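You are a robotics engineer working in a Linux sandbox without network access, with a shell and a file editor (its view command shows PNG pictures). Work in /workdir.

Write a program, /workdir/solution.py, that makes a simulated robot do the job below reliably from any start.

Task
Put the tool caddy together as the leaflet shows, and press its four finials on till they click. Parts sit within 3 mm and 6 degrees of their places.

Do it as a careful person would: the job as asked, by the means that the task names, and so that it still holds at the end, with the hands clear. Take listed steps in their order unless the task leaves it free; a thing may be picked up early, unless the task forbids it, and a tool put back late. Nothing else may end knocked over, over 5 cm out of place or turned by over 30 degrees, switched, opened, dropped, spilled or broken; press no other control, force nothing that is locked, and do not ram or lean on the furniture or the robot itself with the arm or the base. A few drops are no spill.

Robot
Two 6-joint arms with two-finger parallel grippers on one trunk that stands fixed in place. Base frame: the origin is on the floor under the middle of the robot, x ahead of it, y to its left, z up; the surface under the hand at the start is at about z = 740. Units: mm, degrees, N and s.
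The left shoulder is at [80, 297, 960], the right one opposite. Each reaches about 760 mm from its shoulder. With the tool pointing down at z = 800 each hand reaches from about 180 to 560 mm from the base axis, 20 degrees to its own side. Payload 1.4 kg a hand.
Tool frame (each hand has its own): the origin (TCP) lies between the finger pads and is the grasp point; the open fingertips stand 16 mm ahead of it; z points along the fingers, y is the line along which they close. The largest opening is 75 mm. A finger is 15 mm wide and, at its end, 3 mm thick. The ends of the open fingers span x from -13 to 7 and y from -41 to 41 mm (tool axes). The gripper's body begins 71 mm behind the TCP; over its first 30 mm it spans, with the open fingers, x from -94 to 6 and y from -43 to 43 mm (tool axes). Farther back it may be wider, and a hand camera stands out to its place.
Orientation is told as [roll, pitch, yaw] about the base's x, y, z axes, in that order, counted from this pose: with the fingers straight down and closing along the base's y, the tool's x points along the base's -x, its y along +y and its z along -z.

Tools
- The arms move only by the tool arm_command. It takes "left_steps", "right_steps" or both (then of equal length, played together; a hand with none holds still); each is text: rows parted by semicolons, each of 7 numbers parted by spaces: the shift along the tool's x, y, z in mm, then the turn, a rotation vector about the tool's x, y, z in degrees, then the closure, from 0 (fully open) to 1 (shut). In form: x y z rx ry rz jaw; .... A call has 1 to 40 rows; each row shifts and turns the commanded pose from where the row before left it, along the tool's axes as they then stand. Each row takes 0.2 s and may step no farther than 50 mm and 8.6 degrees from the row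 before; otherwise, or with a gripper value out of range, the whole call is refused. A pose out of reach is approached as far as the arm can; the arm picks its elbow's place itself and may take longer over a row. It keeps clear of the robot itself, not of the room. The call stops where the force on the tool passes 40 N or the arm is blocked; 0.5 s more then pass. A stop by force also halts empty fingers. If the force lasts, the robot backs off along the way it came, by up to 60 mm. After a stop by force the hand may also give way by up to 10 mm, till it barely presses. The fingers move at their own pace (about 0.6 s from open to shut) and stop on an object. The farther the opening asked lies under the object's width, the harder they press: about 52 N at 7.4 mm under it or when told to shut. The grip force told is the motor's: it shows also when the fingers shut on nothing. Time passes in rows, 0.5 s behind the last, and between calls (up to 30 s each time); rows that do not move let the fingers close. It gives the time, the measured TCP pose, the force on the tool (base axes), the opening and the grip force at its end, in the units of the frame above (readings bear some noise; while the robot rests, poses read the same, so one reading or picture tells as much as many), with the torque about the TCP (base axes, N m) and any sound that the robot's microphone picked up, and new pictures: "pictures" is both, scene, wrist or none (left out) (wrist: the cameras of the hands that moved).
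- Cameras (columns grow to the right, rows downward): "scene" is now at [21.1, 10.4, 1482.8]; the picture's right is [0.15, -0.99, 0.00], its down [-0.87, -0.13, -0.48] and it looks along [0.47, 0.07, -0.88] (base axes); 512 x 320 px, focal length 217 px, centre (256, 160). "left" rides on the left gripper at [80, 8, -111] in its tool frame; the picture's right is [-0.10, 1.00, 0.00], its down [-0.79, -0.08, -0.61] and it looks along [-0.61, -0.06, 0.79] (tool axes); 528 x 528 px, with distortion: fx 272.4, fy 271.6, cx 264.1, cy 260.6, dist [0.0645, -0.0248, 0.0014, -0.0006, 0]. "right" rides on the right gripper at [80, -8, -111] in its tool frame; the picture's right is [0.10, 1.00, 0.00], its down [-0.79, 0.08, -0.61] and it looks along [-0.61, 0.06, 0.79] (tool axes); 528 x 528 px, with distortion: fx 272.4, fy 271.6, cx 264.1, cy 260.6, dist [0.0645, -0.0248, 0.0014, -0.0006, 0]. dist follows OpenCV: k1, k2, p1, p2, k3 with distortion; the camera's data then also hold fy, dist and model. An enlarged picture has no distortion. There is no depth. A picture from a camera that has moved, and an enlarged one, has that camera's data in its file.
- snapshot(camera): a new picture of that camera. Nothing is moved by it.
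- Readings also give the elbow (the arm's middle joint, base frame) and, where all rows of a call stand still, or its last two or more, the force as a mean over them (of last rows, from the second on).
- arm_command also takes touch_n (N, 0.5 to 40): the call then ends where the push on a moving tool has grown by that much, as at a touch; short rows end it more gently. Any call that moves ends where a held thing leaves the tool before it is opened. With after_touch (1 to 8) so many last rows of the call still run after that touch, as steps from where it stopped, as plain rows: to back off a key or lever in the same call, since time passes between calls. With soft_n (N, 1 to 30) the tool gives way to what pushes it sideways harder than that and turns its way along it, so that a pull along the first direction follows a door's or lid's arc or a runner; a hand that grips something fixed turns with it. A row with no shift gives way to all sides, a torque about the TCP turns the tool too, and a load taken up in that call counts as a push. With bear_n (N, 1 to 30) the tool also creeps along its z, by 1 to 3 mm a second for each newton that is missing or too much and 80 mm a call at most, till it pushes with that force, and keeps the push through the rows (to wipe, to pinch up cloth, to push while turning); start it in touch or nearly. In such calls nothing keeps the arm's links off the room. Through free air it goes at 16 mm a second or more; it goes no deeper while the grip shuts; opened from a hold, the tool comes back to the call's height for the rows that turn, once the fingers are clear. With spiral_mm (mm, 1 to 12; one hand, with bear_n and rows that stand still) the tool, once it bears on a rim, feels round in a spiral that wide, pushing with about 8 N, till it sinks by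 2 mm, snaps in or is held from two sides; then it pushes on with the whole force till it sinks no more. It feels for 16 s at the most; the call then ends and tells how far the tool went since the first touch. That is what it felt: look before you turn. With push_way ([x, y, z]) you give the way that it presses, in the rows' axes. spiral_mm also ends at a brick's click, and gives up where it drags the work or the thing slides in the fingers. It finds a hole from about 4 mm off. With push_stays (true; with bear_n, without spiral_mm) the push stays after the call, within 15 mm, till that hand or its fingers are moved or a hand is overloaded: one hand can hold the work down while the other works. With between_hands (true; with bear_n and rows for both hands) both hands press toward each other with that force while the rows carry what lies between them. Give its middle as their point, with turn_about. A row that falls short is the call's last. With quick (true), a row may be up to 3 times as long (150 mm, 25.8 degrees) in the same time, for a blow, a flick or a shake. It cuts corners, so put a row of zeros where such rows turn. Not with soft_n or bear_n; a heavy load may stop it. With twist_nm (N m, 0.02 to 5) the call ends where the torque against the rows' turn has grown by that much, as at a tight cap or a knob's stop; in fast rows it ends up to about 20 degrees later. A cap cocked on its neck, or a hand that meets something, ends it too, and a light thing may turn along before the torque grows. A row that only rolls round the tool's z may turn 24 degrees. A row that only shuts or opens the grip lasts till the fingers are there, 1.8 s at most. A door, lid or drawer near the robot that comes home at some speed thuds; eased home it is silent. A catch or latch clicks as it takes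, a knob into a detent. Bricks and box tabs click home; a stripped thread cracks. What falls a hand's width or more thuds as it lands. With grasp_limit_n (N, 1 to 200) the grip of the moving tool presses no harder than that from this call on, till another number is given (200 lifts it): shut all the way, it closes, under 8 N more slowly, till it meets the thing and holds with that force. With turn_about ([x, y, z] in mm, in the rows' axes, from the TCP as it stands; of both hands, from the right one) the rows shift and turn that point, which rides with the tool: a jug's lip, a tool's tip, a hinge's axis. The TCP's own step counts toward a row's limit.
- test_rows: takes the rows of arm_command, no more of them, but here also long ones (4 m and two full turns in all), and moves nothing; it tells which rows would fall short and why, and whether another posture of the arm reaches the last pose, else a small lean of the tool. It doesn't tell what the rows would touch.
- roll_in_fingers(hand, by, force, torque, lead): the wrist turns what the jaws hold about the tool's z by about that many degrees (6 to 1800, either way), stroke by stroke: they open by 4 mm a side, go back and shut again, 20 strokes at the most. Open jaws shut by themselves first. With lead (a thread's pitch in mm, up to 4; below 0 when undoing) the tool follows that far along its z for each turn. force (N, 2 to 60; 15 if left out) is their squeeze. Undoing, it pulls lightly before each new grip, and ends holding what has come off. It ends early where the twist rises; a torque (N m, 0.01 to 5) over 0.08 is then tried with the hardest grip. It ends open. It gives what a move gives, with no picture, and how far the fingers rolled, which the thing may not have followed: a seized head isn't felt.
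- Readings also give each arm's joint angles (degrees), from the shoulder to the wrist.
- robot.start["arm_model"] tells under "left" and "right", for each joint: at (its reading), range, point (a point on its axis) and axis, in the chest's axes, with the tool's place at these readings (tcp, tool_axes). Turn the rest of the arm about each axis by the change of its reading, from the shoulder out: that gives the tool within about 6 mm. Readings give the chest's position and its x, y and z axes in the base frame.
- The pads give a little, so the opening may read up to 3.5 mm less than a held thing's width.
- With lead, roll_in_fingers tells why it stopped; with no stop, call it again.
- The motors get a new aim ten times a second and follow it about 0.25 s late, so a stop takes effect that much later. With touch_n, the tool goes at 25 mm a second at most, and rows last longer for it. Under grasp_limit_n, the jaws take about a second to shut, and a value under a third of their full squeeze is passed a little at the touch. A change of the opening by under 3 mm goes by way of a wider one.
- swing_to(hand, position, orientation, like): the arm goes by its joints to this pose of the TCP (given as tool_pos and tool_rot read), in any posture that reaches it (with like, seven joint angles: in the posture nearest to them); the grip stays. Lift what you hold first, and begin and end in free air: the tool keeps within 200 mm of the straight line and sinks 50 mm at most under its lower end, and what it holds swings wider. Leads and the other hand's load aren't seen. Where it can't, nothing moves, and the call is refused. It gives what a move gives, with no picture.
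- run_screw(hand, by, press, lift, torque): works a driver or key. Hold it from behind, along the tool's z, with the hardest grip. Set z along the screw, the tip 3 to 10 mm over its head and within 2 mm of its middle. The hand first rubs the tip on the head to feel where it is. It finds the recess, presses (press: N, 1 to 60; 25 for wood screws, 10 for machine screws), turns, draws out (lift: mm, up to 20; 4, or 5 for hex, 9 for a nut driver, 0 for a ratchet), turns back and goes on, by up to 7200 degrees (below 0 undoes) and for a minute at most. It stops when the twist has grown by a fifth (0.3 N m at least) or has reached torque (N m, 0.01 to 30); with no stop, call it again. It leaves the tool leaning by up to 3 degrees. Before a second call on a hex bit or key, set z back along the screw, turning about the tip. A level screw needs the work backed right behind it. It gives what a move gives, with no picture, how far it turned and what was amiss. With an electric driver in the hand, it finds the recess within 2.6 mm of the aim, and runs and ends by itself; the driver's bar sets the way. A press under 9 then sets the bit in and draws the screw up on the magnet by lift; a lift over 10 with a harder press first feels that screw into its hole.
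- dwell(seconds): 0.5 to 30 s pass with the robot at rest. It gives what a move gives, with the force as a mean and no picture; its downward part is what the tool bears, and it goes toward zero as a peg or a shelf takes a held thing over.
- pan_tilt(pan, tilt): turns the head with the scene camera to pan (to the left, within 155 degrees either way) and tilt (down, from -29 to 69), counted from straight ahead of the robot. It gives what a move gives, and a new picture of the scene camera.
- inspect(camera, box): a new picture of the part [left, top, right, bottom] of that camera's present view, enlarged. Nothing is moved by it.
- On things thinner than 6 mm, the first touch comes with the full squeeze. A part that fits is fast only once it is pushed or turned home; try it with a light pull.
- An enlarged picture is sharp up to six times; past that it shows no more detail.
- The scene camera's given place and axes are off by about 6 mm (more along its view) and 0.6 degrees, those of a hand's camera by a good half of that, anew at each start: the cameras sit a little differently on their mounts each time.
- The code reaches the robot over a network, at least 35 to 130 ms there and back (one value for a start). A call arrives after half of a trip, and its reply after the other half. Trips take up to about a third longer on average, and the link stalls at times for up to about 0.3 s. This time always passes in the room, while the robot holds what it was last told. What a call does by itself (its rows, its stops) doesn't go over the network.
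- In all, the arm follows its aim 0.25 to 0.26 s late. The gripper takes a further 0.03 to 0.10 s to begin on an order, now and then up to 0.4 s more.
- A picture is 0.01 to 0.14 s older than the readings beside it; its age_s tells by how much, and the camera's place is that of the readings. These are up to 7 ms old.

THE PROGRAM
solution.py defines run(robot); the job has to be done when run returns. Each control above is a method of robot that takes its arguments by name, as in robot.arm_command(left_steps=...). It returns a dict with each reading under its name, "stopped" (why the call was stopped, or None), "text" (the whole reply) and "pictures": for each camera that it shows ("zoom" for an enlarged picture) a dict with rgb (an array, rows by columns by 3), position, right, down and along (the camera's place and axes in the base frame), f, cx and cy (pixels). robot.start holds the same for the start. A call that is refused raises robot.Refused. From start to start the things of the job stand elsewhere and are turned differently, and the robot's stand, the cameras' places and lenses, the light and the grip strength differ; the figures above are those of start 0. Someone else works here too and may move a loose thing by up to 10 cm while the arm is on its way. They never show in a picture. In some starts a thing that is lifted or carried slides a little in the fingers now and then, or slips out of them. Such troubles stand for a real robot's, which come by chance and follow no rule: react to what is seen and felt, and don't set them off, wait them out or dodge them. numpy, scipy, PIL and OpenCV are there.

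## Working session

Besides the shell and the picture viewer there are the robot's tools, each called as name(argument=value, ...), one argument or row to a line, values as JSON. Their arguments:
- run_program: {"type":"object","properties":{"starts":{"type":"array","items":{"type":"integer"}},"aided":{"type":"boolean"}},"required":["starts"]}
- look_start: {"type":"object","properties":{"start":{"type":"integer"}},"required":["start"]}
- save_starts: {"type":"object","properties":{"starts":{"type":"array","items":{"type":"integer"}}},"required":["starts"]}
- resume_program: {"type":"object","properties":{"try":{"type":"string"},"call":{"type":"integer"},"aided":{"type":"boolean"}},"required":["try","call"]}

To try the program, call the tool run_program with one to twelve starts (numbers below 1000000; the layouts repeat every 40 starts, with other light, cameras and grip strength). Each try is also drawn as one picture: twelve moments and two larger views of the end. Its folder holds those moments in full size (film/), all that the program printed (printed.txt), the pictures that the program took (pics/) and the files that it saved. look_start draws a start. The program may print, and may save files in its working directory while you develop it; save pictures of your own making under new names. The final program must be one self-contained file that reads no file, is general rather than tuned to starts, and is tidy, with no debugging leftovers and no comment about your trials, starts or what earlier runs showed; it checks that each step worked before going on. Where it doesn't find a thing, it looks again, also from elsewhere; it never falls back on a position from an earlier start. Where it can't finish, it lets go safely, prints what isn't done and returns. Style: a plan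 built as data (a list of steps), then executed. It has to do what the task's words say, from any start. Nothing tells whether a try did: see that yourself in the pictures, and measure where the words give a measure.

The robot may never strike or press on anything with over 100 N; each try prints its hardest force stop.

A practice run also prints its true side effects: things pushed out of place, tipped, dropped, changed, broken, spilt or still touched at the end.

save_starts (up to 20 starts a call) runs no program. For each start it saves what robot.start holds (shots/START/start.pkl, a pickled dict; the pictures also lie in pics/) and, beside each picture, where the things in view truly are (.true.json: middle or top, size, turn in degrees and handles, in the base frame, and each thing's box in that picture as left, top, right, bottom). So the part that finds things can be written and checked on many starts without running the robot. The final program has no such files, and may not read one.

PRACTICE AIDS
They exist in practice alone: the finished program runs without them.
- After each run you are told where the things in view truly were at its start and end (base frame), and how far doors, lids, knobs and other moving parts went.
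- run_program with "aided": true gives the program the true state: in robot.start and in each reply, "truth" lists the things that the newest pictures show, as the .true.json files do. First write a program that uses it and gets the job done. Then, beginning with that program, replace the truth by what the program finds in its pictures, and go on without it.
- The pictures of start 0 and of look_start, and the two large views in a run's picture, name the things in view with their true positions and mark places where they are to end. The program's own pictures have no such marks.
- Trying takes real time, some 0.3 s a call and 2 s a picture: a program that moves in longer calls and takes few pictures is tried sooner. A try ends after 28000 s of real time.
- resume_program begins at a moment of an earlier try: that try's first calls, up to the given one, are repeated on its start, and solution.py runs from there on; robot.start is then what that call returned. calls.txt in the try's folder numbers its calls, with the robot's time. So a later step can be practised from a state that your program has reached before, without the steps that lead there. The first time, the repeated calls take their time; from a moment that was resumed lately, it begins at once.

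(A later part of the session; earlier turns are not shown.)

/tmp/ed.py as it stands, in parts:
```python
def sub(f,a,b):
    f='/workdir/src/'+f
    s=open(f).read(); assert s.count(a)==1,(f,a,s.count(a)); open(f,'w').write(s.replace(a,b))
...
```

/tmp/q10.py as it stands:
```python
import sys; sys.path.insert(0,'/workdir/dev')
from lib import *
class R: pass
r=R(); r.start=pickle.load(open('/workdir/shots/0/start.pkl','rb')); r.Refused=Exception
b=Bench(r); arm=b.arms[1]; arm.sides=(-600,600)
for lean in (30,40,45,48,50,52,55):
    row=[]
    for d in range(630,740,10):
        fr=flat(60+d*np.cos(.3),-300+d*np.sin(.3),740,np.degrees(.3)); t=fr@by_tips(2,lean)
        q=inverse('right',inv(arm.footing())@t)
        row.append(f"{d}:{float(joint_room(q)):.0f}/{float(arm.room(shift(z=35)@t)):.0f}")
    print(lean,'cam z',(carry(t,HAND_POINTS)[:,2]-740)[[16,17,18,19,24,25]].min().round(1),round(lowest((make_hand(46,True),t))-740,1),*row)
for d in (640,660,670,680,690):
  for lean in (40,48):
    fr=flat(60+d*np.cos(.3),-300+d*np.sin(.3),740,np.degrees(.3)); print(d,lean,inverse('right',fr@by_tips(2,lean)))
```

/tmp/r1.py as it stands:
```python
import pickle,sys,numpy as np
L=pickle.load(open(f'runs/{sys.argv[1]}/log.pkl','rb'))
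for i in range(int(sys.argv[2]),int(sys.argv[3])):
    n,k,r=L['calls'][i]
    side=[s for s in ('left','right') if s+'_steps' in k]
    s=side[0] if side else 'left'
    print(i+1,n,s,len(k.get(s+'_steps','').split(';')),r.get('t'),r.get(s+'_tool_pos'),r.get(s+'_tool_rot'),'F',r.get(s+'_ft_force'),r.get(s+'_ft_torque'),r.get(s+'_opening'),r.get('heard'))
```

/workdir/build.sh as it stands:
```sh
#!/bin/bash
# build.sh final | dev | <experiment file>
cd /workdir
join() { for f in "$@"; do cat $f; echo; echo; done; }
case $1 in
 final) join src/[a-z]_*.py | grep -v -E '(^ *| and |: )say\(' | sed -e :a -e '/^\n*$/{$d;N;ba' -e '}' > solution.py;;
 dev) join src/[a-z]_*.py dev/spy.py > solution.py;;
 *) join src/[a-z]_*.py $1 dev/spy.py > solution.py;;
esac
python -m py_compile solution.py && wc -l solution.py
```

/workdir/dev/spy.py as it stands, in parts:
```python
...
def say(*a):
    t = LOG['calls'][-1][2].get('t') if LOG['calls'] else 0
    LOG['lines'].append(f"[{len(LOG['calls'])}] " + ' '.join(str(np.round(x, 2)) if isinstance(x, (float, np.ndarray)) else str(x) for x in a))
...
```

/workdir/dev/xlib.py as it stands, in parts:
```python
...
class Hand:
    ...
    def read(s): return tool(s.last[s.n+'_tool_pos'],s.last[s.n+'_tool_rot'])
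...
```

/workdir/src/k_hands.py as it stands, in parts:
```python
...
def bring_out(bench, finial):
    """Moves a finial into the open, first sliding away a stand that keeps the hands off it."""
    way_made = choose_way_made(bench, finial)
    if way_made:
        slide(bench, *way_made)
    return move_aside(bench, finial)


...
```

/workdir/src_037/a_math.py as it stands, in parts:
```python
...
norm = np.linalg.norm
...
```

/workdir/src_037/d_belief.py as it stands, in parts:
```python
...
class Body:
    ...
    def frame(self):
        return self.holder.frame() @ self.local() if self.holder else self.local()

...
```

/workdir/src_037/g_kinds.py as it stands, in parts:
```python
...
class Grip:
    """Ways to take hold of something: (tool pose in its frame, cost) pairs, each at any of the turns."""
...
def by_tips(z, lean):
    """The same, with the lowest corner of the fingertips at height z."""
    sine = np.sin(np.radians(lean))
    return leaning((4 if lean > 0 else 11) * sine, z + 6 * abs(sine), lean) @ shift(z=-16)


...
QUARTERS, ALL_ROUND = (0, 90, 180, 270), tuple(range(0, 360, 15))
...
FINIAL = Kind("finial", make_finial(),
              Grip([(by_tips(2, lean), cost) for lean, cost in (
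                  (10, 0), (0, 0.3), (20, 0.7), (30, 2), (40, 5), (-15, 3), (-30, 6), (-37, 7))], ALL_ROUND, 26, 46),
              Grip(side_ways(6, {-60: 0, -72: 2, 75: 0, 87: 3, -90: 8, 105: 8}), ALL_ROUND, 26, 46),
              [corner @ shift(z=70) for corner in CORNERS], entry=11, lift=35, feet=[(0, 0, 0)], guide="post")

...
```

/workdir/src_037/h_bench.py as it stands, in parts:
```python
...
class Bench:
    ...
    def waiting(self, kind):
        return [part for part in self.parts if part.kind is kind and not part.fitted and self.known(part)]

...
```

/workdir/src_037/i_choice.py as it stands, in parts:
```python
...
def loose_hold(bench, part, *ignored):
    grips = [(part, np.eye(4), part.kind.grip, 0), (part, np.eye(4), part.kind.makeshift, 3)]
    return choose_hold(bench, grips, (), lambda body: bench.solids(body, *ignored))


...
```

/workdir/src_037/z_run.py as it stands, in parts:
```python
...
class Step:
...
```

```bash
cd /workdir && python /tmp/q10.py; sed -n 1,116p src/a_math.py
```

```text
30 cam z 2.0 2.2 630:-6/-6 640:-6/-6 650:-6/-6 660:-6/-6 670:-6/-6 680:-6/-6 690:-6/-6 700:-6/-6 710:-6/-6 720:-6/-6 730:-6/-6
40 cam z 2.0 2.3 630:16/15 640:11/10 650:6/5 660:1/-0 670:-6/-6 680:-6/-6 690:-6/-6 700:-6/-6 710:-6/-6 720:-6/-6 730:-6/-6
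45 cam z 2.0 2.4 630:25/25 640:20/20 650:15/15 660:10/10 670:5/5 680:0/-0 690:-6/-6 700:-6/-6 710:-6/-6 720:-6/-6 730:-6/-6
48 cam z 2.0 2.4 630:31/30 640:26/25 650:21/20 660:16/15 670:11/10 680:6/5 690:1/0 700:-6/-6 710:-6/-6 720:-6/-6 730:-6/-6
50 cam z 2.0 2.4 630:34/34 640:29/29 650:24/24 660:19/19 670:14/14 680:9/9 690:4/4 700:-1/-1 710:-6/-6 720:-6/-6 730:-6/-6
52 cam z 2.0 -1.8 630:37/37 640:32/32 650:27/27 660:22/22 670:17/17 680:12/12 690:7/7 700:2/2 710:-6/-6 720:-6/-6 730:-6/-6
55 cam z 0.5 -9.8 630:42/42 640:37/37 650:32/32 660:27/27 670:22/22 680:17/17 690:12/12 700:7/7 710:2/2 720:-6/-6 730:-6/-6
640 40 [17.19 71.43 49.29 19.28 90.    0.  ]
640 48 [17.19 65.31 66.76 -0.07 90.   -0.  ]
660 40 [17.19 81.34 29.08 29.58 90.    0.  ]
660 48 [17.19 70.63 55.72  5.65 90.   -0.  ]
670 40 [17.19 88.85 13.76 37.39 90.   -0.  ]
670 48 [17.19 73.88 49.    9.12 90.    0.  ]
680 40 [17.19 88.87 13.76 37.37 90.    0.  ]
680 48 [17.19 77.9  40.71 13.38 90.   -0.  ]
690 40 [17.19 88.89 13.76 37.35 90.   -0.  ]
690 48 [17.19 83.89 28.41 19.7  90.   -0.  ]
"""Puts the tool caddy together with two arms, in the order of its leaflet.

The parts are found by fitting their edges to the pictures, and one filter keeps what is known of them and of the
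arms' errors. PLAN, at the end of the file, lists the steps; each is checked, and tried anew after trouble.
"""
import contextlib
import dataclasses
import functools
import itertools

import cv2
import numpy as np
from scipy.spatial import ConvexHull
from scipy.spatial.transform import Rotation

# ----------------------------------------------------------------------------
# Poses (4 x 4, mm and degrees) and the arm's kinematics
# ----------------------------------------------------------------------------

TABLE_Z = 740.0
DOWN = np.diag([-1.0, 1.0, -1.0])
SIDE = {"left": 1, "right": -1}
JOINT_LOW = np.array([-148.0, -88.0, 20.0, -88.0, 2.0, -118.0])
JOINT_HIGH = np.array([173.0, 118.0, 175.0, 88.0, 178.0, 118.0])
UPPER_ARM, FOREARM, WRIST_LINK = 264.0, np.array([245.0, 0.0, 60.0]), 74.0
TCP_FROM_WRIST = np.array([44.0, 0.0, 166.3])
inv = np.linalg.inv
norm = np.linalg.norm


def turn(vector):
    return cv2.Rodrigues(np.radians(np.asarray(vector, float)))[0]


def turn_of(matrix):
    return Rotation.from_matrix(matrix[:3, :3]).as_rotvec(degrees=True)


def pose(place=(0, 0, 0), axes=np.eye(3)):
    result = np.eye(4)
    result[:3, :3], result[:3, 3] = axes, place
    return result


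def shift(x=0.0, y=0.0, z=0.0):
    return pose((x, y, z))


def flat(x, y, z, yaw):
    return pose((x, y, z), turn((0, 0, yaw)))


def spin(x=0.0, y=0.0, z=0.0):
    return pose(axes=turn((x, y, z)))


def yaw_of(frame):
    return np.degrees(np.arctan2(frame[1, 0] - frame[0, 1], frame[0, 0] + frame[1, 1]))


def tilt_of(frame):
    return np.degrees(np.arccos(np.clip(frame[2, 2], -1, 1)))


def wrap(angle, period=360.0):
    return (angle + period / 2) % period - period / 2


def carry(frame, points):
    return np.asarray(points, float) @ frame[:3, :3].T + frame[:3, 3]


def blend(start, end, share):
    twist = turn_of(start[:3, :3].T @ end[:3, :3])
    return pose(start[:3, 3] + share * (end[:3, 3] - start[:3, 3]), start[:3, :3] @ turn(share * twist))


def tool_pose(place, roll_pitch_yaw=(0, 0, 0)):
    return pose(place, Rotation.from_euler("xyz", roll_pitch_yaw, degrees=True).as_matrix() @ DOWN)


def joint_frames(arm, q):
    """The frames behind each of the six joints, and the tool's."""
    s = SIDE[arm]
    links = [pose((60, 300 * s, 960), turn((0, 0, -s * q[0]))), pose((20, 0, 0), turn((0, q[1], 0))),
             pose((0, 0, UPPER_ARM), turn((0, q[2] - 90, 0))), pose(FOREARM, turn((0, q[3] - 90, 0))),
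             pose((0, 0, -WRIST_LINK), turn((s * (q[4] - 90), 0, 0))), spin(z=s * q[5]),
             pose(DOWN @ TCP_FROM_WRIST, DOWN)]
    return list(itertools.accumulate(links, np.matmul))


def forward(arm, q):
    return joint_frames(arm, q)[-1]


def inverse(arm, tool, longest=2000.0):
    """Joint angles for one tool pose or many, elbow up; a pose is drawn in till the arm is at most `longest`."""
    s = SIDE[arm]
    x, y, z = np.moveaxis(tool[..., :3, 3] - tool[..., :3, :3] @ TCP_FROM_WRIST - (60, 300 * s, 960), -1, 0)
    azimuth = np.arctan2(y, x)
    cos, sin = np.cos(azimuth), np.sin(azimuth)
    across = [cos * tool[..., 1, k] - sin * tool[..., 0, k] for k in range(3)]
    pitch = np.arctan2(-cos * tool[..., 0, 2] - sin * tool[..., 1, 2], -tool[..., 2, 2])
    roll, yaw = np.arcsin(np.clip(across[2], -1, 1)), np.arctan2(-across[0], across[1])
    out, up = np.hypot(x, y) - 20 + WRIST_LINK * np.sin(pitch), z + WRIST_LINK * np.cos(pitch)
    out = np.minimum(out, np.sqrt(np.maximum(longest ** 2 - up ** 2, 0)))
    a, b, c = UPPER_ARM, norm(FOREARM), np.hypot(out, up)
    q2 = np.arctan2(out, up) - np.arccos(np.clip((a * a + c * c - b * b) / (2 * a * c), -1, 1))
    q3 = np.arccos(np.clip((c * c - a * a - b * b) / (2 * a * b), -1, 1)) + np.arctan2(FOREARM[2], FOREARM[0])
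    return np.degrees(np.stack([-s * azimuth, q2, q3, pitch + np.pi - q2 - q3, np.pi / 2 + s * roll, s * yaw], -1))


def joint_room(q):
    """Degrees left to the nearest joint limit; 2 mm that the arm can still stretch count as one."""
    length = (UPPER_ARM + norm(FOREARM)) * np.cos(np.radians(q[..., 2] - 13.8) / 2)
    return np.minimum(np.minimum(q - JOINT_LOW, JOINT_HIGH - q).min(-1), (512 - length) / 2)
```

```bash
cd /workdir && python - <<'E'
exec(open('/tmp/ed.py').read())
sub('src/g_kinds.py','''              Grip([(by_tips(2, lean), cost) for lean, cost in (
                  (10, 0), (0, 0.3), (20, 0.7), (30, 2), (40, 5), (-15, 3), (-30, 6), (-37, 7))], ALL_ROUND, 26, 46),
''','''              Grip([(by_tips(2, lean), cost) for lean, cost in (
                  (10, 0), (0, 0.3), (20, 0.7), (30, 2), (40, 5), (45, 6), (48, 6.5), (-15, 3), (-30, 6), (-37, 7))],
                   ALL_ROUND, 26, 46),
''')
E
cat /tmp/ed.py; grep -n "48, 6.5" src/g_kinds.py
cat > /tmp/x7.py <<'E'
def far(bench, _):
    f = max(bench.waiting(FINIAL), key=lambda p: min(norm(p.frame()[:2, 3] - (60, 300 * s)) for s in (1, -1)))
    h = loose_hold(bench, f)
    say('FAR', f.frame()[:3, 3], h and (h.score, h.way, h.arm.name))
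    bring_out(bench, f)
    say('NOW', f.frame()[:3, 3])
PLAN = PLAN[:2] + [Step('far', far, tries=2), PLAN[-1]]
MOST_CALLS = 260
E
./build.sh /tmp/x7.py; cat src/h_bench.py
```

```text
def sub(f,a,b):
    f='/workdir/src/'+f
    s=open(f).read(); assert s.count(a)==1,(f,a,s.count(a)); open(f,'w').write(s.replace(a,b))
def between(f,a,b,new):
    f='/workdir/src/'+f
    s=open(f).read(); i=s.index(a); j=s.index(b,i) if b else len(s); open(f,'w').write(s[:i]+new+s[j:])
2390 solution.py
# ----------------------------------------------------------------------------
# The bench: where everything is, and looking at it
# ----------------------------------------------------------------------------

HANDS_UP = np.array([0.0, -20.0, 90.0, 60.0, 90.0, 0.0])


class Bench:
    def __init__(self, robot):
        self.robot, self.belief = robot, Belief()
        self.arms = [Arm(robot, self.belief, name) for name in SIDE]
        self.head = Body(self.belief, "head")
        self.base = Body(self.belief, "base", make_base())
        self.panel_rack = Body(self.belief, "panel rack", make_rack(40, 145, RACK_PITCH * np.arange(-3, 4)))
        self.post_rack = Body(self.belief, "post rack", make_rack(110, 26))
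        self.stands = {self.base: BASE_TOP, self.panel_rack: RACK_TOP, self.post_rack: RACK_TOP}
        self.parts = [Body(self.belief, FINIAL.name, FINIAL.shape, FINIAL) for _ in FINIAL.seats]
        self.table, self.walls, self.homes = None, [], {}
        self.troubled, self.shaken, self.snags = False, False, set()
        for rack, contents, doubt in ((self.post_rack, IN_POST_RACK, (0.3, 0.3, 0.05, 0.2, 0.2, 1.0)),
                                      (self.panel_rack, IN_PANEL_RACK, (1.0, 0.3, 0.05, 0.4, 0.1, 0.3))):
            for kind, seat in contents:
                self.parts.append(Body(self.belief, kind.name, kind.shape, kind))
                self.parts[-1].put(rack, seat, doubt)
        for arm in self.arms:
            fingers = Body(self.belief, "fingers", make_open_fingers())
            fingers.put(arm, np.eye(4), [0.05] * 6)
            observe({arm.camera: [View(robot.start["pictures"][arm.name])]}, fingers, [], least=0.4)

    @staticmethod
    def lose(part):
        part.last_seen = part.frame()
        part.holder = part.seat = None

    def other(self, arm):
        return self.arms[arm is self.arms[0]]

    def on(self, holder):
        return [part for part in self.parts if part.holder is holder]

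    def held(self):
        return [part for part in self.parts if part.holder in self.arms]

    def loose(self):
        return [part for part in self.on(None) if self.known(part)]

    def fallen(self):
        return [part for part in self.loose() if part.kind is not FINIAL or tilt_of(part.frame()) > 45]

    def bodies(self, *but):
        return [body for body in (*self.stands, *self.parts) if body not in but and self.known(body)]

    def known(self, body):
        return body.seat is not None and (body.holder not in self.stands or body.holder.seat is not None)

    def solids(self, *but):
        return self.walls + [body.solid() for body in self.bodies(*but)]

    def free_seats(self, kind):
        taken = [part.seat[:3, 3] for part in self.parts if part.kind is kind and part.fitted]
        return [seat for seat in kind.seats if all(norm(seat[:3, 3] - place) > 5 for place in taken)]

    def waiting(self, kind):
        return [part for part in self.parts if part.kind is kind and not part.fitted and self.known(part)]

    def guides(self, kind, seat):
        """The fitted parts into which, or onto which, a part goes."""
        return [part for part in self.parts if part.fitted and part.name == kind.guide
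                and kind.shape.distance(carry(inv(seat) @ part.seat, [(0, 0, 65)]))[0] < 12]

    def target(self, kind, seat):
        """Where a part has to go, with its guides standing as they do."""
        guides = self.guides(kind, seat)
        if guides:
            meant = np.array([carry(inv(seat) @ guide.seat, (0, 0, 70)) for guide in guides])
            off = np.array([carry(inv(seat) @ guide.local(), (0, 0, 70)) for guide in guides]) - meant
            yaw = np.degrees((off[:, 1] * meant[:, 0]).sum() / ((meant[:, 0] ** 2).sum() + 1))
            seat = seat @ flat(*off.mean(0)[:2], 0, yaw)
        return self.base.frame() @ seat

    @staticmethod
    def sits_right(part):
        feet = carry(part.local(), part.kind.feet) - carry(part.kind.seats[0], part.kind.feet)
        return feet[:, 2].max() < 2.5 and tilt_of(part.local()) < 5

    def on_top(self, points):
        """How far points lie inside the edge of the table."""
        return -(points[..., :2] @ self.table[:, :2].T + self.table[:, 2]).max(-1)

    # The head's camera

    def head_picture(self, overview, points):
        """An enlarged picture of the head's camera that shows these points."""
        overview.frame = self.head.frame()
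        pixels = np.clip(overview.pixels(points), 0, overview.size)
        area = np.clip(np.r_[pixels.min(0) - 8, pixels.max(0) + 8], 0, np.tile(overview.size, 2))
        view = View(self.robot.inspect(camera="scene", box=area.astype(int).tolist())["pictures"]["zoom"])
        view.frame = self.head.frame()
        return view

    def survey(self):
        """With the arms parked: finds the table, the leaflet, the base, the racks and the loose finials."""
        if self.head.seat is None:
            self.overview = View(self.robot.pan_tilt(pan=0, tilt=62)["pictures"]["scene"])
            self.head.put(None, self.overview.frame, (6, 6, 8, 0.6, 0.6, 0.6))
        ground = Ground([self.head_picture(self.overview, np.array(box(*xs, *ys, TABLE_Z, TABLE_Z)))
                         for xs in ((470, 880), (180, 470)) for ys in ((-600, 0), (0, 600))])
        unknown = ground.cover([TRUNK] + [body.solid() for arm in self.arms for body in (arm, *self.on(arm))], 16)
        top = np.concatenate(ground.wide(ground.bare & ~unknown))
        self.table = ConvexHull(ground.places(top)).equations
        for arm in self.arms:
            arm.sides = np.percentile(ground.places(top)[:, 1], (0.2, 99.8)) + (-15, 15)
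        unknown |= ~cv2.dilate(filled(ground.size, top).astype(np.uint8), disc(8)).astype(bool)
        for stand in self.stands:
            self.find_stand(ground, stand, unknown)
            if stand.seat is None:
                raise Trouble(f"the {stand.name} is not to be seen")
            unknown |= ground.cover([body.solid() for body in (stand, *self.on(stand))], 8)
        if all(part.kind is FINIAL for part in self.on(None)):
            outlines = [ground.places(cells[ConvexHull(cells).vertices]) for cells in ground.wide(~ground.bare & ~unknown)]
            self.walls = [(Shape([[(x, y, z) for x, y in outline for z in (TABLE_Z, TABLE_Z + 280)]]), np.eye(4))
                          for outline in outlines]
        self.note_finials(ground, unknown | ground.cover(self.walls))

    def find_stand(self, ground, stand, unknown):
        height, along = self.stands[stand], self.on(stand)
        solids = [(stand.shape, shift(z=height))] + [(part.shape, shift(z=height) @ part.local()) for part in along]
        guesses = [shift(z=height) @ frame for score, frame in ground.find(solids, unknown) if score > 0.55]
        old, saved = stand.seat, self.belief.save() if stand.seat is not None else None
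        if old is not None:
            guesses = [frame for frame in guesses if abs(wrap(yaw_of(frame) - yaw_of(stand.frame()))) < 90]
        if not guesses:
            return
        view = self.head_picture(self.overview, np.concatenate([carry(guesses[0] @ shift(z=-height) @ frame, shape.corners)
                                                                for shape, frame in solids]))
        tried = []
        for frame in guesses:
            stand.put(None, frame, on_table(6, 3))
            saved_now = self.belief.save()
            score = observe({self.head: [view]}, stand, self.bodies(stand, *along), along, least=0.3)
            tried.append((score, frame, self.belief.save()))
            self.belief.restore(saved_now)
        score, stand.seat, learnt = max(tried, key=lambda entry: entry[0])
        if score < 0.3 and old is not None:
            stand.seat, learnt = old, saved
        self.belief.restore(learnt)

    def note_finials(self, ground, unknown):
        """Takes the red things for the loose finials; one that would be hidden stays where it was last seen."""
        places, finials = ground.finials(unknown), [part for part in self.on(None) if part.kind is FINIAL]
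        for finial in filter(self.known, finials):
            cell = np.clip(ground.cells(carry(finial.frame(), [(0, 0, 15)]))[0], 0, np.subtract(ground.size, 1))
            apart = [norm(place - finial.frame()[:2, 3]) for place in places]
            if min(apart, default=99) < 35:
                places.pop(int(np.argmin(apart)))
                finial.loosen(on_table(max(5, min(apart) / 2), 0))
            elif ground.bare[tuple(cell.astype(int))]:
                finial.seat = None
        for finial, place in zip(itertools.filterfalse(self.known, finials), places):
            finial.put(None, shift(*place, TABLE_Z), on_table(9, 0))

    # The hands' cameras

    def find_finials(self, arm):
        """Notes the loose finials that a hand's camera shows, taking its bearings from the base."""
        view = arm.picture()
        self.see_stand({arm.camera: [view]}, self.base, 0.52)
        view.frame = arm.camera.frame()
        ground = Ground([view])
        solids = [TRUNK, arm.solid()] + self.solids(*self.loose())
        self.note_finials(ground, ground.cover(solids, 6) | (self.on_top(ground.everywhere) < -120))

    def watch(self, arm, point, wide):
        """The views of the idle hand, for a second angle on the work at a point; none unless it makes out the base."""
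        watcher = self.other(arm)

        def made_out(view):
            return self.see({watcher.camera: [view]}, self.base, [None], 0.45, 0.4, self.on(self.base))

        if wide and not made_out(watcher.picture()):
            return {}
        view = watcher.close_up(point, 140)
        return {watcher.camera: [view]} if made_out(view) else {}

    def see(self, looks, body, doubts, good, least, along=(), seats=(np.eye(4),), head_start=0.04):
        """Fits a body, allowing it more and more doubt, and other seats, till the fit is good; tells if it was found.
        Of fits that are much alike, the first one and upright ones are preferred."""
        saved, seat, tried = self.belief.save(), body.seat, []
        for change, doubt in itertools.product(seats, doubts):
            self.belief.restore(saved)
            body.seat = seat @ change
            score = observe(looks, body, self.arms + self.bodies(body, *along), along, least, doubt)
            merit = score + head_start * (not tried) + 0.03 * body.frame()[2, 2]
            tried.append((merit, score, body.seat, self.belief.save()))
            if score >= good:
                break
        _, score, body.seat, learnt = max(tried, key=lambda entry: entry[0])
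        if score < least:
            body.seat = seat
        self.belief.restore(learnt)
        return score >= least

    def see_stand(self, looks, stand, least=0.44):
        """Finds a stand with its parts, or else by itself, as they may lean; tells if it was found."""
        doubts, groups = [on_table(0.5, 0.3), on_table(6, 3)], dict.fromkeys([tuple(self.on(stand)), ()])
        return any(self.see(looks, stand, doubts, 0.52, least, parts) for parts in groups)

    def see_base(self, arm, views, point, wide):
        """Finds the base in a hand's views and in the idle hand's; gives the views of both."""
        found = self.see_stand({arm.camera: views}, self.base, 0.44 if wide else 0.36)
        watched = self.watch(arm, point, wide)
        if not found and (wide or not watched):
            raise Trouble("the base is not where it was")
        return {arm.camera: views} | watched

    def see_part(self, looks, part):
        """Finds a part in a rack, in the base, on the table or in the other hand."""
        if part.holder is None and part.kind is FINIAL:
            yaw = 10 * (part in self.fallen())
            found = self.see(looks, part, [on_table(0.5, yaw), on_table(10, yaw)], 0.65, 0.48)
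        elif part.holder is self.post_rack:
            quarters = [spin(z=yaw) for yaw in QUARTERS]
            found = self.see(looks, part, [(0.2, 0.2, 0, 0.1, 0.1, 1), (1, 1, 0.5, 2, 2, 3)], 0.66, 0.4, seats=quarters)
        else:
            leans = [spin(x=lean) for lean in ((0, 13, -13) if part.kind is DIVIDER else (0,))]
            found = self.see(looks, part, [(0.3, 0.2, 0.05, 0.2, 0.1, 0.2), (2, 1.5, 3, 3, 3, 2)], 0.55, 0.35, seats=leans)
        if not found:
            part.last_seen = part.frame() if part.holder in (None, self.base) else None
            raise Trouble(f"the {part.name} is not where it was")

    def see_held(self, looks, part):
        """Finds a part in the fingers, where it may have slid or swung."""
        slight, wide = self.in_fingers(part, 0.2, 0.05), self.in_fingers(part, 7, 0.3)
        swung = [inv(part.seat) @ spin(y=angle) @ part.seat for angle in (0, 12, -12, 24, -24, 36, -36)]
        if not (self.see(looks, part, [slight, wide], 0.85, 0.45) or part.kind is FINIAL
                or self.see(looks, part, [wide], 0.6, 0.35, seats=swung)):
            raise Trouble(f"the {part.name} is not seen in the fingers")

    @staticmethod
    def in_fingers(part, along, across):
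        """The doubt about a held part, which can shift and turn along the pads far more than across them."""
        axes, roll = part.seat[:3, :3].T ** 2, across if part.kind is FINIAL else min(1.5 * along, 5)
        return np.sqrt(np.r_[axes @ np.square([along, across, along]), axes @ np.square([across, roll, across])])Traceback (most recent call last):
  File "<stdin>", line 2, in <module>
  File "<string>", line 3, in sub
FileNotFoundError: [Errno 2] No such file or directory: '/workdir/src/src/g_kinds.py'
```

View /workdir/shots/31/pics/000_scene.png

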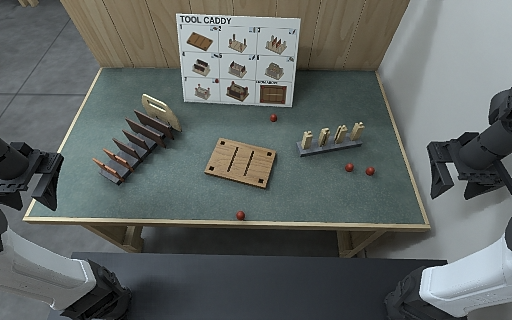

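```bash
cd /workdir && python - <<'E'
exec(open('/tmp/ed.py').read())
sub('g_kinds.py','''              Grip([(by_tips(2, lean), cost) for lean, cost in (
                  (10, 0), (0, 0.3), (20, 0.7), (30, 2), (40, 5), (-15, 3), (-30, 6), (-37, 7))], ALL_ROUND, 26, 46),
''','''              Grip([(by_tips(2, lean), cost) for lean, cost in (
                  (10, 0), (0, 0.3), (20, 0.7), (30, 2), (40, 5), (45, 6), (48, 6.5), (-15, 3), (-30, 6), (-37, 7))],
                   ALL_ROUND, 26, 46),
''')
E
grep -n "48, 6.5" src/g_kinds.py; ./build.sh /tmp/x7.py; cat dev/lib.py | head -60; ls dev; cat dev/spy.py
```

```text
102:                  (10, 0), (0, 0.3), (20, 0.7), (30, 2), (40, 5), (45, 6), (48, 6.5), (-15, 3), (-30, 6), (-37, 7))],
2391 solution.py
import glob,pickle,time,json,sys,os
for _f in sorted(glob.glob('/workdir/src/[a-y]_*.py')): exec(compile(open(_f).read(),_f,'exec'))
np.set_printoptions(precision=2,suppress=True,linewidth=170)
def overlay(view,things,others=(),scale=2,col=(255,255,0),img=None,crop=None):
    if img is None: img=cv2.resize(np.clip(view.rgb,0,255).astype(np.uint8),None,fx=scale,fy=scale,interpolation=cv2.INTER_CUBIC)
    p,n=edge_samples(view,things,others)
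    for u in view.pixels(p): cv2.circle(img,tuple(int(round(((a+.5)*scale-.5)*16)) for a in u),10,col,-1,cv2.LINE_AA,4)
    return img
def save(imgs,cols=3,path='/workdir/pics/m.png',scale=1):
    imgs=[cv2.resize(i,None,fx=scale,fy=scale,interpolation=cv2.INTER_AREA) if scale!=1 else i for i in imgs]
    h=max(i.shape[0] for i in imgs);w=max(i.shape[1] for i in imgs);cols=min(cols,len(imgs))
    W=np.zeros((h*((len(imgs)+cols-1)//cols),w*cols,3),np.uint8)
    for k,i in enumerate(imgs): W[k//cols*h:k//cols*h+i.shape[0],k%cols*w:k%cols*w+i.shape[1]]=i
    cv2.imwrite(path,W[...,::-1])
def loadpic(path):
    p=json.load(open(path[:-4]+'.json'));p['rgb']=cv2.imread(path)[...,::-1].copy();return p
def truepose(t,z): return flat(t['centre'][0],t['centre'][1],z,t['yaw'])
def fit_params(make,p0,data,iters=6,reaches=(4,3,3,2,2,2),verbose=True):
    """data: list of [views(list of (view,others)), pose, basis]; joint fit of shape parameters and poses"""
    names=list(p0);p=np.array([p0[k] for k in names],float)
    am=[np.zeros(d[2].shape[1]) for d in data]
    for reach in reaches:
        sh=make(**dict(zip(names,p)))
        dE=[(make(**dict(zip(names,p+np.eye(len(p))[k]*.01))).edges-sh.edges)/.01 for k in range(len(p))]
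        H=np.eye(len(p))*.3;g=np.zeros(len(p));sc=[];res=[]
        for i,(sights,T,basis) in enumerate(data):
            f=refine(sights,[(sh,T)],basis,am[i],(reach,reach))
            if not f.count: continue
            am[i]=f.amounts;P=f.motion@T;sc.append(f.score)
            A=[];Bm=[];o=[];w=[]
            for v,others in sights:
                pts,n=edge_samples(v,[(sh,P)],others)
                if not len(pts): continue
                loc=carry(inv(P),pts);a=sh.edges[:,0];d=sh.edges[:,1]-a
                s=np.clip(((loc[:,None]-a)*d).sum(2)/(d*d).sum(1),0,1);dist=norm(a+s[...,None]*d-loc[:,None],axis=2);e=dist.argmin(1);s=s[np.arange(len(e)),e][:,None]
                ok=dist.min(1)<1e-3
                off,cl=edge_offsets(v,pts,n,reach)
                A.append(np.array([((v.pixels(pts+.01*((D[e,0]*(1-s)+D[e,1]*s)@P[:3,:3].T))-v.pixels(pts))*n).sum(1)*100*ok for D in dE]).T)
                Bm.append(pixel_rates(v,pts,n,basis));o.append(off);w.append(cl/(1+(off/(reach/3))**2)**2)
            A,Bm,o,w=map(np.concatenate,(A,Bm,o,w))
            HB=Bm.T@(Bm*w[:,None])+np.eye(Bm.shape[1]);HAB=A.T@(Bm*w[:,None])
            H+=A.T@(A*w[:,None])-HAB@np.linalg.solve(HB,HAB.T);g+=A.T@(w*o)-HAB@np.linalg.solve(HB,Bm.T@(w*o)-am[i]*.5);res.append(o[w>.3])
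        p=p+np.linalg.solve(H,g)
    if verbose: print({k:round(float(v),2) for k,v in zip(names,p)},'sd',np.sqrt(np.diag(inv(H)))*.5,'score',np.round(np.mean(sc),3),'rms',np.concatenate(res).std().round(3))
    return dict(zip(names,p)),[motions((d[2]@a)[None])[0]@d[1] for d,a in zip(data,am)]
aims.py
armerr.pkl
cal.py
cal2.py
cal3.py
cal4.py
cr.py
dm.py
e1.py
e10.py
e11.py
e12.py
e2.py
e3.py
e4.py
e5.py
e6.py
e7.py
e8.py
e9.py
e_arm_shiver.py.txt
ext.py
fake.py
fi.py
ho.py
js.py
kin_probe.py
lib.py
mont.py
mount.pkl
ov.py
pl.py
pl2.py
replay.py
se.py
se2.py
se3.py
sf.py
sm.py
spy.py
t.py
t10.py
t11.py
t12.py
t13.py
t14.py
t15.py
t16.py
t17.py
t18.py
t19.py
t2.py
t20.py
t3.py
t4.py
t5.py
t6.py
t7.py
t8.py
t9.py
xlib.py
# ---- development only ----
import pickle, time, traceback
np.set_printoptions(precision=2, suppress=True, linewidth=200)
LOG = {'calls': [], 'obs': [], 'lines': [], 'data': []}
def say(*a):
    t = LOG['calls'][-1][2].get('t') if LOG['calls'] else 0
    LOG['lines'].append(f"[{len(LOG['calls'])}] " + ' '.join(str(np.round(x, 2)) if isinstance(x, (float, np.ndarray)) else str(x) for x in a))
class Spy:
    def __init__(s, robot): s._r = robot; s.start = robot.start; s.Refused = robot.Refused
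    def __getattr__(s, name):
        f = getattr(s._r, name)
        def call(**k):
            if LOG['calls'] and len(LOG['calls']) > globals().get('MOST_CALLS', 880): raise Enough()
            r = f(**k)
            LOG['calls'].append((name, k, {a: b for a, b in r.items() if a not in ('pictures',)}))
            for c, p in (r.get('pictures') or {}).items(): p['id'] = LOG['pics'] = LOG.get('pics', -1) + 1
            if r.get('stopped'): say('STOPPED', r['stopped'])
            return r
        return call
_View_init = View.__init__
def _init(self, picture):
    _View_init(self, picture); self.id = picture.get('id')
View.__init__ = _init
_observe = observe
def observe(looks, body, others, along=(), *a, **k):
    camera = list(looks)[0]; before = body.frame(); eyes0 = [c.frame() for c in looks for v in looks[c]]; t0 = time.process_time()
    score = _observe(looks, body, others, along, *a, **k)
    rel = inv(inv(eyes0[0]) @ before) @ inv(camera.frame()) @ body.frame()
    LOG['obs'].append(dict(n=len(LOG['calls']), ids=[v.id for c in looks for v in looks[c]], cam=camera.name, eyes0=eyes0, eyes=[c.frame() for c in looks for v in looks[c]], before=before, score=score,
        things=[(b.name, b.frame()) for b in (body, *along)], others=[(b.name, b.frame(), getattr(b, 'opening', None)) for b in others]))
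    say(f"obs{len(LOG['obs'])-1}", '+'.join(c.name[0] for c in looks), body.name, f"s={score:.2f}", rel[:3, 3].round(1), turn_of(rel).round(1), f"{time.process_time()-t0:.1f}s")
    return score
class Enough(BaseException): pass
_take_stock = take_stock
def take_stock(bench, _=None):
    LOG['stocks'] = LOG.get('stocks', 0) + 1
    if LOG['stocks'] > globals().get('MOST_STOCKS', 4): raise Enough()
    _take_stock(bench)
_run = run
def run(robot):
    t0 = time.time()
    try: _run(Spy(robot))
    except Enough: print('ENOUGH')
    except Exception: say(traceback.format_exc()); print(traceback.format_exc()[-900:])
    finally:
        pickle.dump(LOG, open('log.pkl', 'wb')); open('log.txt', 'w').write('\n'.join(LOG['lines']) + '\n')
        print('real %.0f s, calls %d' % (time.time() - t0, len(LOG['calls'])))
```

run_program(
  starts=[23,25,31],
)

```text
start 23: the program ran to its end; ended at 78 s after 37 calls; force stops 0; side effects: none; picture: runs/039_start23/film.png
truly, at the start (base frame, mm): caddy base middle [456.0, 90.0, 748.0], turned -36.0 degrees; grooved post middle [532.0, -119.0, 793.0], turned -100.0 degrees; grooved post middle [522.0, -176.0, 793.0], turned 170.0 degrees; grooved post middle [512.0, -234.0, 793.0], turned -10.0 degrees; grooved post middle [502.0, -291.0, 793.0], turned -100.0 degrees; cross divider middle [281.0, 322.0, 777.0], turned -77.0 degrees; short panel middle [363.0, 341.0, 781.0], turned -77.0 degrees; long panel middle [444.0, 359.0, 781.0], turned -77.0 degrees; cross divider middle [322.0, 331.0, 777.0], turned -77.0 degrees; short panel middle [404.0, 350.0, 781.0], turned -77.0 degrees; long panel middle [485.0, 369.0, 781.0], turned -77.0 degrees; handle board middle [526.0, 378.0, 807.0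], turned -77.0 degrees; turned finial middle [368.0, -217.0, 753.0], turned -143.0 degrees; turned finial middle [382.0, -117.0, 753.0], turned -114.0 degrees; turned finial middle [314.0, -152.0, 753.0], turned -154.0 degrees; turned finial middle [696.0, -112.0, 753.0], turned -31.0 degrees
truly, at the end (base frame, mm): caddy base middle [456.0, 90.0, 748.0], turned -36.0 degrees; grooved post middle [532.0, -119.0, 793.0], turned -100.0 degrees; grooved post middle [521.0, -176.0, 793.0], turned 170.0 degrees; grooved post middle [513.0, -234.0, 793.0], turned -10.0 degrees; grooved post middle [502.0, -291.0, 793.0], turned -103.0 degrees; cross divider middle [281.0, 322.0, 777.0], turned -77.0 degrees; short panel middle [363.0, 341.0, 781.0], turned -77.0 degrees; long panel middle [444.0, 359.0, 781.0], turned -77.0 degrees; cross divider middle [322.0, 331.0, 777.0], turned -77.0 degrees; short panel middle [404.0, 350.0, 781.0], turned -77.0 degrees; long panel middle [485.0, 369.0, 781.0], turned -77.0 degrees; handle board middle [526.0, 378.0, 807.0], turned -77.0 degrees; turned finial middle [368.0, -217.0, 753.0], turned -143.0 degrees; turned finial middle [382.0, -117.0, 753.0], turned -114.0 degrees; turned finial middle [314.0, -152.0, 753.0], turned -154.0 degrees; turned finial middle [330.0, 2.0, 753.0], turned 39.0 degrees
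The caddy is put together.
real 94 s, calls 37

start 25: the program ran to its end; ended at 79 s after 40 calls; force stops 0; side effects: none; picture: runs/039_start25/film.png
truly, at the start (base frame, mm): caddy base middle [486.0, 204.0, 748.0], turned 169.0 degrees; grooved post middle [601.0, -32.0, 793.0], turned -115.0 degrees; grooved post middle [577.0, -85.0, 793.0], turned 155.0 degrees; grooved post middle [552.0, -138.0, 793.0], turned -25.0 degrees; grooved post middle [528.0, -190.0, 793.0], turned -115.0 degrees; cross divider middle [354.0, 357.0, 777.0], turned -61.0 degrees; short panel middle [427.0, 397.0, 781.0], turned -61.0 degrees; long panel middle [501.0, 438.0, 781.0], turned -61.0 degrees; cross divider middle [391.0, 377.0, 777.0], turned -61.0 degrees; short panel middle [464.0, 418.0, 781.0], turned -61.0 degrees; long panel middle [538.0, 458.0, 781.0], turned -61.0 degrees; handle board middle [574.0, 479.0, 807.0], turned -61.0 degrees; turned finial middle [346.0, 31.0, 753.0], turned -72.0 degrees; turned finial middle [421.0, -165.0, 753.0], turned -24.0 degrees; turned finial middle [724.0, -290.0, 753.0], turned 105.0 degrees; turned finial middle [373.0, -22.0, 753.0], turned 22.0 degrees
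truly, at the end (base frame, mm): caddy base middle [486.0, 204.0, 748.0], turned 169.0 degrees; grooved post middle [601.0, -32.0, 793.0], turned -115.0 degrees; grooved post middle [577.0, -85.0, 793.0], turned 155.0 degrees; grooved post middle [552.0, -138.0, 793.0], turned -25.0 degrees; grooved post middle [528.0, -190.0, 793.0], turned -115.0 degrees; cross divider middle [354.0, 357.0, 777.0], turned -61.0 degrees; short panel middle [427.0, 397.0, 781.0], turned -61.0 degrees; long panel middle [501.0, 438.0, 781.0], turned -61.0 degrees; cross divider middle [391.0, 377.0, 777.0], turned -61.0 degrees; short panel middle [464.0, 418.0, 781.0], turned -61.0 degrees; long panel middle [538.0, 458.0, 781.0], turned -61.0 degrees; handle board middle [574.0, 479.0, 807.0], turned -61.0 degrees; turned finial middle [346.0, 31.0, 753.0], turned -72.0 degrees; turned finial middle [421.0, -165.0, 753.0], turned -24.0 degrees; turned finial middle [460.0, 6.0, 753.0], turned 138.0 degrees; turned finial middle [373.0, -22.0, 753.0], turned 22.0 degrees
The caddy is put together.
real 91 s, calls 40

start 31: the program ran to its end; ended at 77 s after 40 calls; force stops 0; side effects: none; picture: runs/039_start31/film.png
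truly, at the start (base frame, mm): caddy base middle [484.0, 61.0, 748.0], turned -105.0 degrees; grooved post middle [543.0, -154.0, 793.0], turned -77.0 degrees; grooved post middle [556.0, -210.0, 793.0], turned -167.0 degrees; grooved post middle [569.0, -267.0, 793.0], turned 13.0 degrees; grooved post middle [582.0, -323.0, 793.0], turned -77.0 degrees; cross divider middle [429.0, 473.0, 777.0], turned -119.0 degrees; short panel middle [502.0, 432.0, 781.0], turned -119.0 degrees; long panel middle [575.0, 391.0, 781.0], turned -119.0 degrees; cross divider middle [465.0, 452.0, 777.0], turned -119.0 degrees; short panel middle [539.0, 411.0, 781.0], turned -119.0 degrees; long panel middle [612.0, 371.0, 781.0], turned -119.0 degrees; handle board middle [649.0, 350.0, 807.0], turned -119.0 degrees; turned finial middle [300.0, 53.0, 753.0], turned -16.0 degrees; turned finial middle [459.0, -360.0, 753.0], turned 81.0 degrees; turned finial middle [680.0, -50.0, 753.0], turned 0.0 degrees; turned finial middle [471.0, -295.0, 753.0], turned -26.0 degrees
truly, at the end (base frame, mm): caddy base middle [484.0, 61.0, 748.0], turned -105.0 degrees; grooved post middle [543.0, -154.0, 793.0], turned -77.0 degrees; grooved post middle [556.0, -210.0, 793.0], turned -167.0 degrees; grooved post middle [569.0, -267.0, 793.0], turned 13.0 degrees; grooved post middle [582.0, -323.0, 793.0], turned -77.0 degrees; cross divider middle [429.0, 473.0, 777.0], turned -119.0 degrees; short panel middle [502.0, 432.0, 781.0], turned -119.0 degrees; long panel middle [575.0, 391.0, 781.0], turned -119.0 degrees; cross divider middle [465.0, 452.0, 777.0], turned -119.0 degrees; short panel middle [539.0, 411.0, 781.0], turned -119.0 degrees; long panel middle [612.0,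 371.0, 781.0], turned -119.0 degrees; handle board middle [649.0, 350.0, 807.0], turned -119.0 degrees; turned finial middle [300.0, 53.0, 753.0], turned -16.0 degrees; turned finial middle [459.0, -360.0, 753.0], turned 81.0 degrees; turned finial middle [411.0, -96.0, 753.0], turned 8.0 degrees; turned finial middle [471.0, -295.0, 753.0], turned -26.0 degrees
The caddy is put together.
real 91 s, calls 40
```

```bash
cd /workdir && for s in 23 25 31; do echo == $s; grep -v -E 'obs' runs/039_start$s/log.txt | tail -12 | cut -c1-170; done; python /tmp/r1.py 039_start23 10 26; python /tmp/r1.py 039_start31 10 28
```

```text
== 23
[10] panel rack [394.22 355.25 760.  ] -76.92
[10] post rack [ 510.5  -199.94  760.  ] -99.76
[10] finial [ 684.49 -105.97  740.  ] 0.0
[10] finial [ 357.65 -212.6   740.  ] 0.0
[10] finial [ 303.46 -146.88  740.  ] 0.0
[10] finial [ 371.07 -112.59  740.  ] 0.0
[10] FAR [ 684.49 -105.97  740.  ] (np.float64(2.745469748347171), np.int64(6), 'right')
[16] pre-grasp 0 [-1.8  -0.22 -1.34]
[17] down [ 0.62  0.5  -0.39] [0.34 0.1  0.12]
[19] opening 22.9
[21] lifted 0 0 [-0.02, -0.03, -0.08]
[31] NOW [329.61   0.94 740.  ]
== 25
[10] post rack [ 554.58 -127.35  760.  ] -115.51
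[10] finial [ 708.82 -303.15  740.  ] 0.0
[10] finial [ 408.71 -175.51  740.  ] 0.0
[10] finial [361.9  -34.93 740.  ] 0.0
[10] finial [334.85  17.64 740.  ] 0.0
[10] FAR [ 708.82 -303.15  740.  ] (np.float64(6.305990083265776), np.int64(5), 'right')
[16] pre-grasp 0 [ 1.74 -4.92 -1.72]
[19] pre-grasp 0 [1.54 0.6  0.58]
[20] down [2.55 0.54 0.36] [ 0.21 -0.   -0.12]
[22] opening 23.0
[24] lifted 0 0 [0.06, -0.1, -0.02]
[34] NOW [458.66   1.06 740.  ]
== 31
[10] post rack [ 560.87 -238.68  760.  ] -76.97
[10] finial [673.94 -49.44 740.  ] 0.0
[10] finial [ 454.67 -356.58  740.  ] 0.0
[10] finial [ 467.07 -291.92  740.  ] 0.0
[10] finial [295.4  51.6 740. ] 0.0
[10] FAR [673.94 -49.44 740.  ] (np.float64(3.3280380728117063), np.int64(6), 'right')
[16] pre-grasp 0 [ 4.26 -4.63  2.73]
[19] pre-grasp 0 [0.84 0.16 0.  ]
[20] down [ 0.95 -1.46  0.38] [-0.02  0.1  -0.08]
[22] opening 23.2
[24] lifted 0 0 [0.05, -0.08, 0.1]
[34] NOW [409.3  -98.33 740.  ]
11 arm_command left 27 18.4 [288.1, 357.0, 997.5] [15.6, -40.9, -79.0] F [1.8, -1.9, 2.5] [0.11, 0.06, 0.04] 74.7 None
12 arm_command right 22 23.4 [624.7, -166.8, 824.2] [-0.3, -47.8, 45.0] F [-6.7, -1.1, 1.4] [-0.02, 0.13, -0.11] 46.1 None
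13 snapshot left 1 None None None F None None None None
14 arm_command right 7 25.9 [668.1, -140.9, 798.2] [-0.3, -48.2, 44.6] F [-10.3, -2.2, 0.9] [0.01, -0.09, 0.11] 46.1 None
15 arm_command right 8 28.2 [666.3, -138.2, 788.2] [-0.1, -48.4, 44.3] F [-0.2, -0.1, 3.4] [-0.02, 0.06, 0.09] 46.1 None
16 snapshot left 1 None None None F None None None None
17 arm_command right 11 31.3 [687.3, -115.7, 757.8] [-0.2, -48.3, 44.6] F [-13.5, -2.7, 2.2] [0.05, -0.14, 0.05] 46.1 None
18 arm_command right 3 32.6 [688.2, -116.8, 758.5] [-0.3, -48.4, 44.6] F [5.5, 0.7, 0.3] [-0.02, 0.06, 0.02] 46.1 None
19 arm_command right 1 33.6 [688.2, -116.9, 758.5] [-0.3, -48.4, 44.6] F [5.9, 0.5, -1.2] [-0.01, 0.02, 0.02] 22.9 None
20 arm_command right 10 36.3 [668.8, -136.1, 764.2] [1.1, -47.1, 43.3] F [12.3, 3.1, -3.7] [-0.04, 0.13, -0.07] 22.9 None
21 arm_command right 5 37.9 [662.8, -139.6, 761.6] [2.4, -45.8, 42.4] F [-1.7, -0.1, -2.8] [-0.02, -0.03, -0.08] 22.9 None
22 arm_command right 31 46.1 [331.8, -8.3, 789.8] [1.1, -45.2, 103.5] F [0.1, -0.9, 2.1] [-0.11, -0.02, 0.01] 22.9 None
23 snapshot left 1 None None None F None None None None
24 arm_command right 3 47.8 [336.3, -9.4, 777.2] [0.3, -45.8, 104.3] F [0.3, 1.8, 3.1] [-0.17, 0.09, -0.09] 22.9 None
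25 arm_command right 8 50.1 [333.1, -8.7, 767.0] [0.4, -45.7, 104.6] F [1.1, -1.1, 2.4] [-0.01, 0.06, 0.07] 22.9 None
26 arm_command right 8 52.3 [332.3, -7.0, 757.2] [0.6, -46.1, 104.3] F [0.3, -2.6, 7.9] [-0.01, 0.07, 0.05] 22.9 None
11 arm_command left 27 18.4 [290.8, 357.0, 1001.5] [17.8, -42.6, -79.1] F [0.7, -1.5, 2.0] [0.1, 0.03, 0.05] 74.9 None
12 arm_command right 22 23.3 [591.2, -72.1, 826.5] [0.5, -47.9, 14.3] F [-6.9, -3.8, 1.9] [-0.1, 0.11, 0.06] 46.1 None
13 snapshot left 1 None None None F None None None None
14 arm_command right 8 25.7 [643.4, -64.0, 796.2] [0.2, -48.1, 14.3] F [-10.3, -3.7, 0.3] [0.03, -0.09, -0.08] 46.1 None
15 arm_command right 8 27.9 [639.5, -60.8, 780.2] [0.6, -47.4, 14.1] F [-2.7, -2.0, 2.9] [-0.04, 0.03, 0.12] 46.1 None
16 snapshot left 1 None None None F None None None None
17 arm_command right 5 29.6 [644.0, -59.1, 793.5] [2.1, -48.1, 11.4] F [3.0, -0.1, -3.5] [0.01, -0.04, 0.07] 46.1 None
18 arm_command right 8 31.8 [638.5, -56.0, 784.8] [2.2, -47.9, 11.2] F [-2.1, -1.7, 0.7] [-0.05, 0.08, 0.09] 46.1 None
19 snapshot left 1 None None None F None None None None
20 arm_command right 11 34.7 [669.6, -48.9, 755.9] [2.3, -47.9, 10.9] F [-13.5, -4.4, 2.8] [0.12, -0.08, -0.08] 46.1 None
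21 arm_command right 3 35.9 [670.1, -48.5, 757.5] [2.4, -47.9, 10.7] F [-2.8, -1.2, 0.7] [0.05, -0.03, -0.03] 46.1 None
22 arm_command right 1 36.8 [670.1, -48.5, 757.5] [2.4, -48.0, 10.7] F [-2.4, -1.5, 0.4] [0.0, 0.0, 0.0] 23.2 None
23 arm_command right 10 39.4 [647.6, -55.5, 769.5] [2.2, -47.4, 10.7] F [11.1, 3.8, -3.6] [-0.06, 0.11, 0.11] 23.2 None
24 arm_command right 5 41.0 [646.1, -56.5, 780.1] [2.0, -47.0, 10.7] F [0.5, -0.9, -3.0] [0.05, -0.08, 0.1] 23.2 None
25 arm_command right 29 48.5 [396.1, -102.6, 787.0] [2.2, -43.9, 25.9] F [0.4, -0.1, 2.9] [-0.01, 0.09, -0.08] 23.2 None
26 snapshot left 1 None None None F None None None None
27 arm_command right 4 50.2 [399.4, -103.9, 771.8] [1.9, -44.1, 26.2] F [-1.2, 1.9, 2.9] [-0.05, 0.09, -0.09] 23.2 None
28 arm_command right 8 52.3 [400.0, -101.9, 764.8] [2.1, -44.7, 26.0] F [1.1, 0.1, 3.3] [-0.07, 0.07, 0.08] 23.2 None
```

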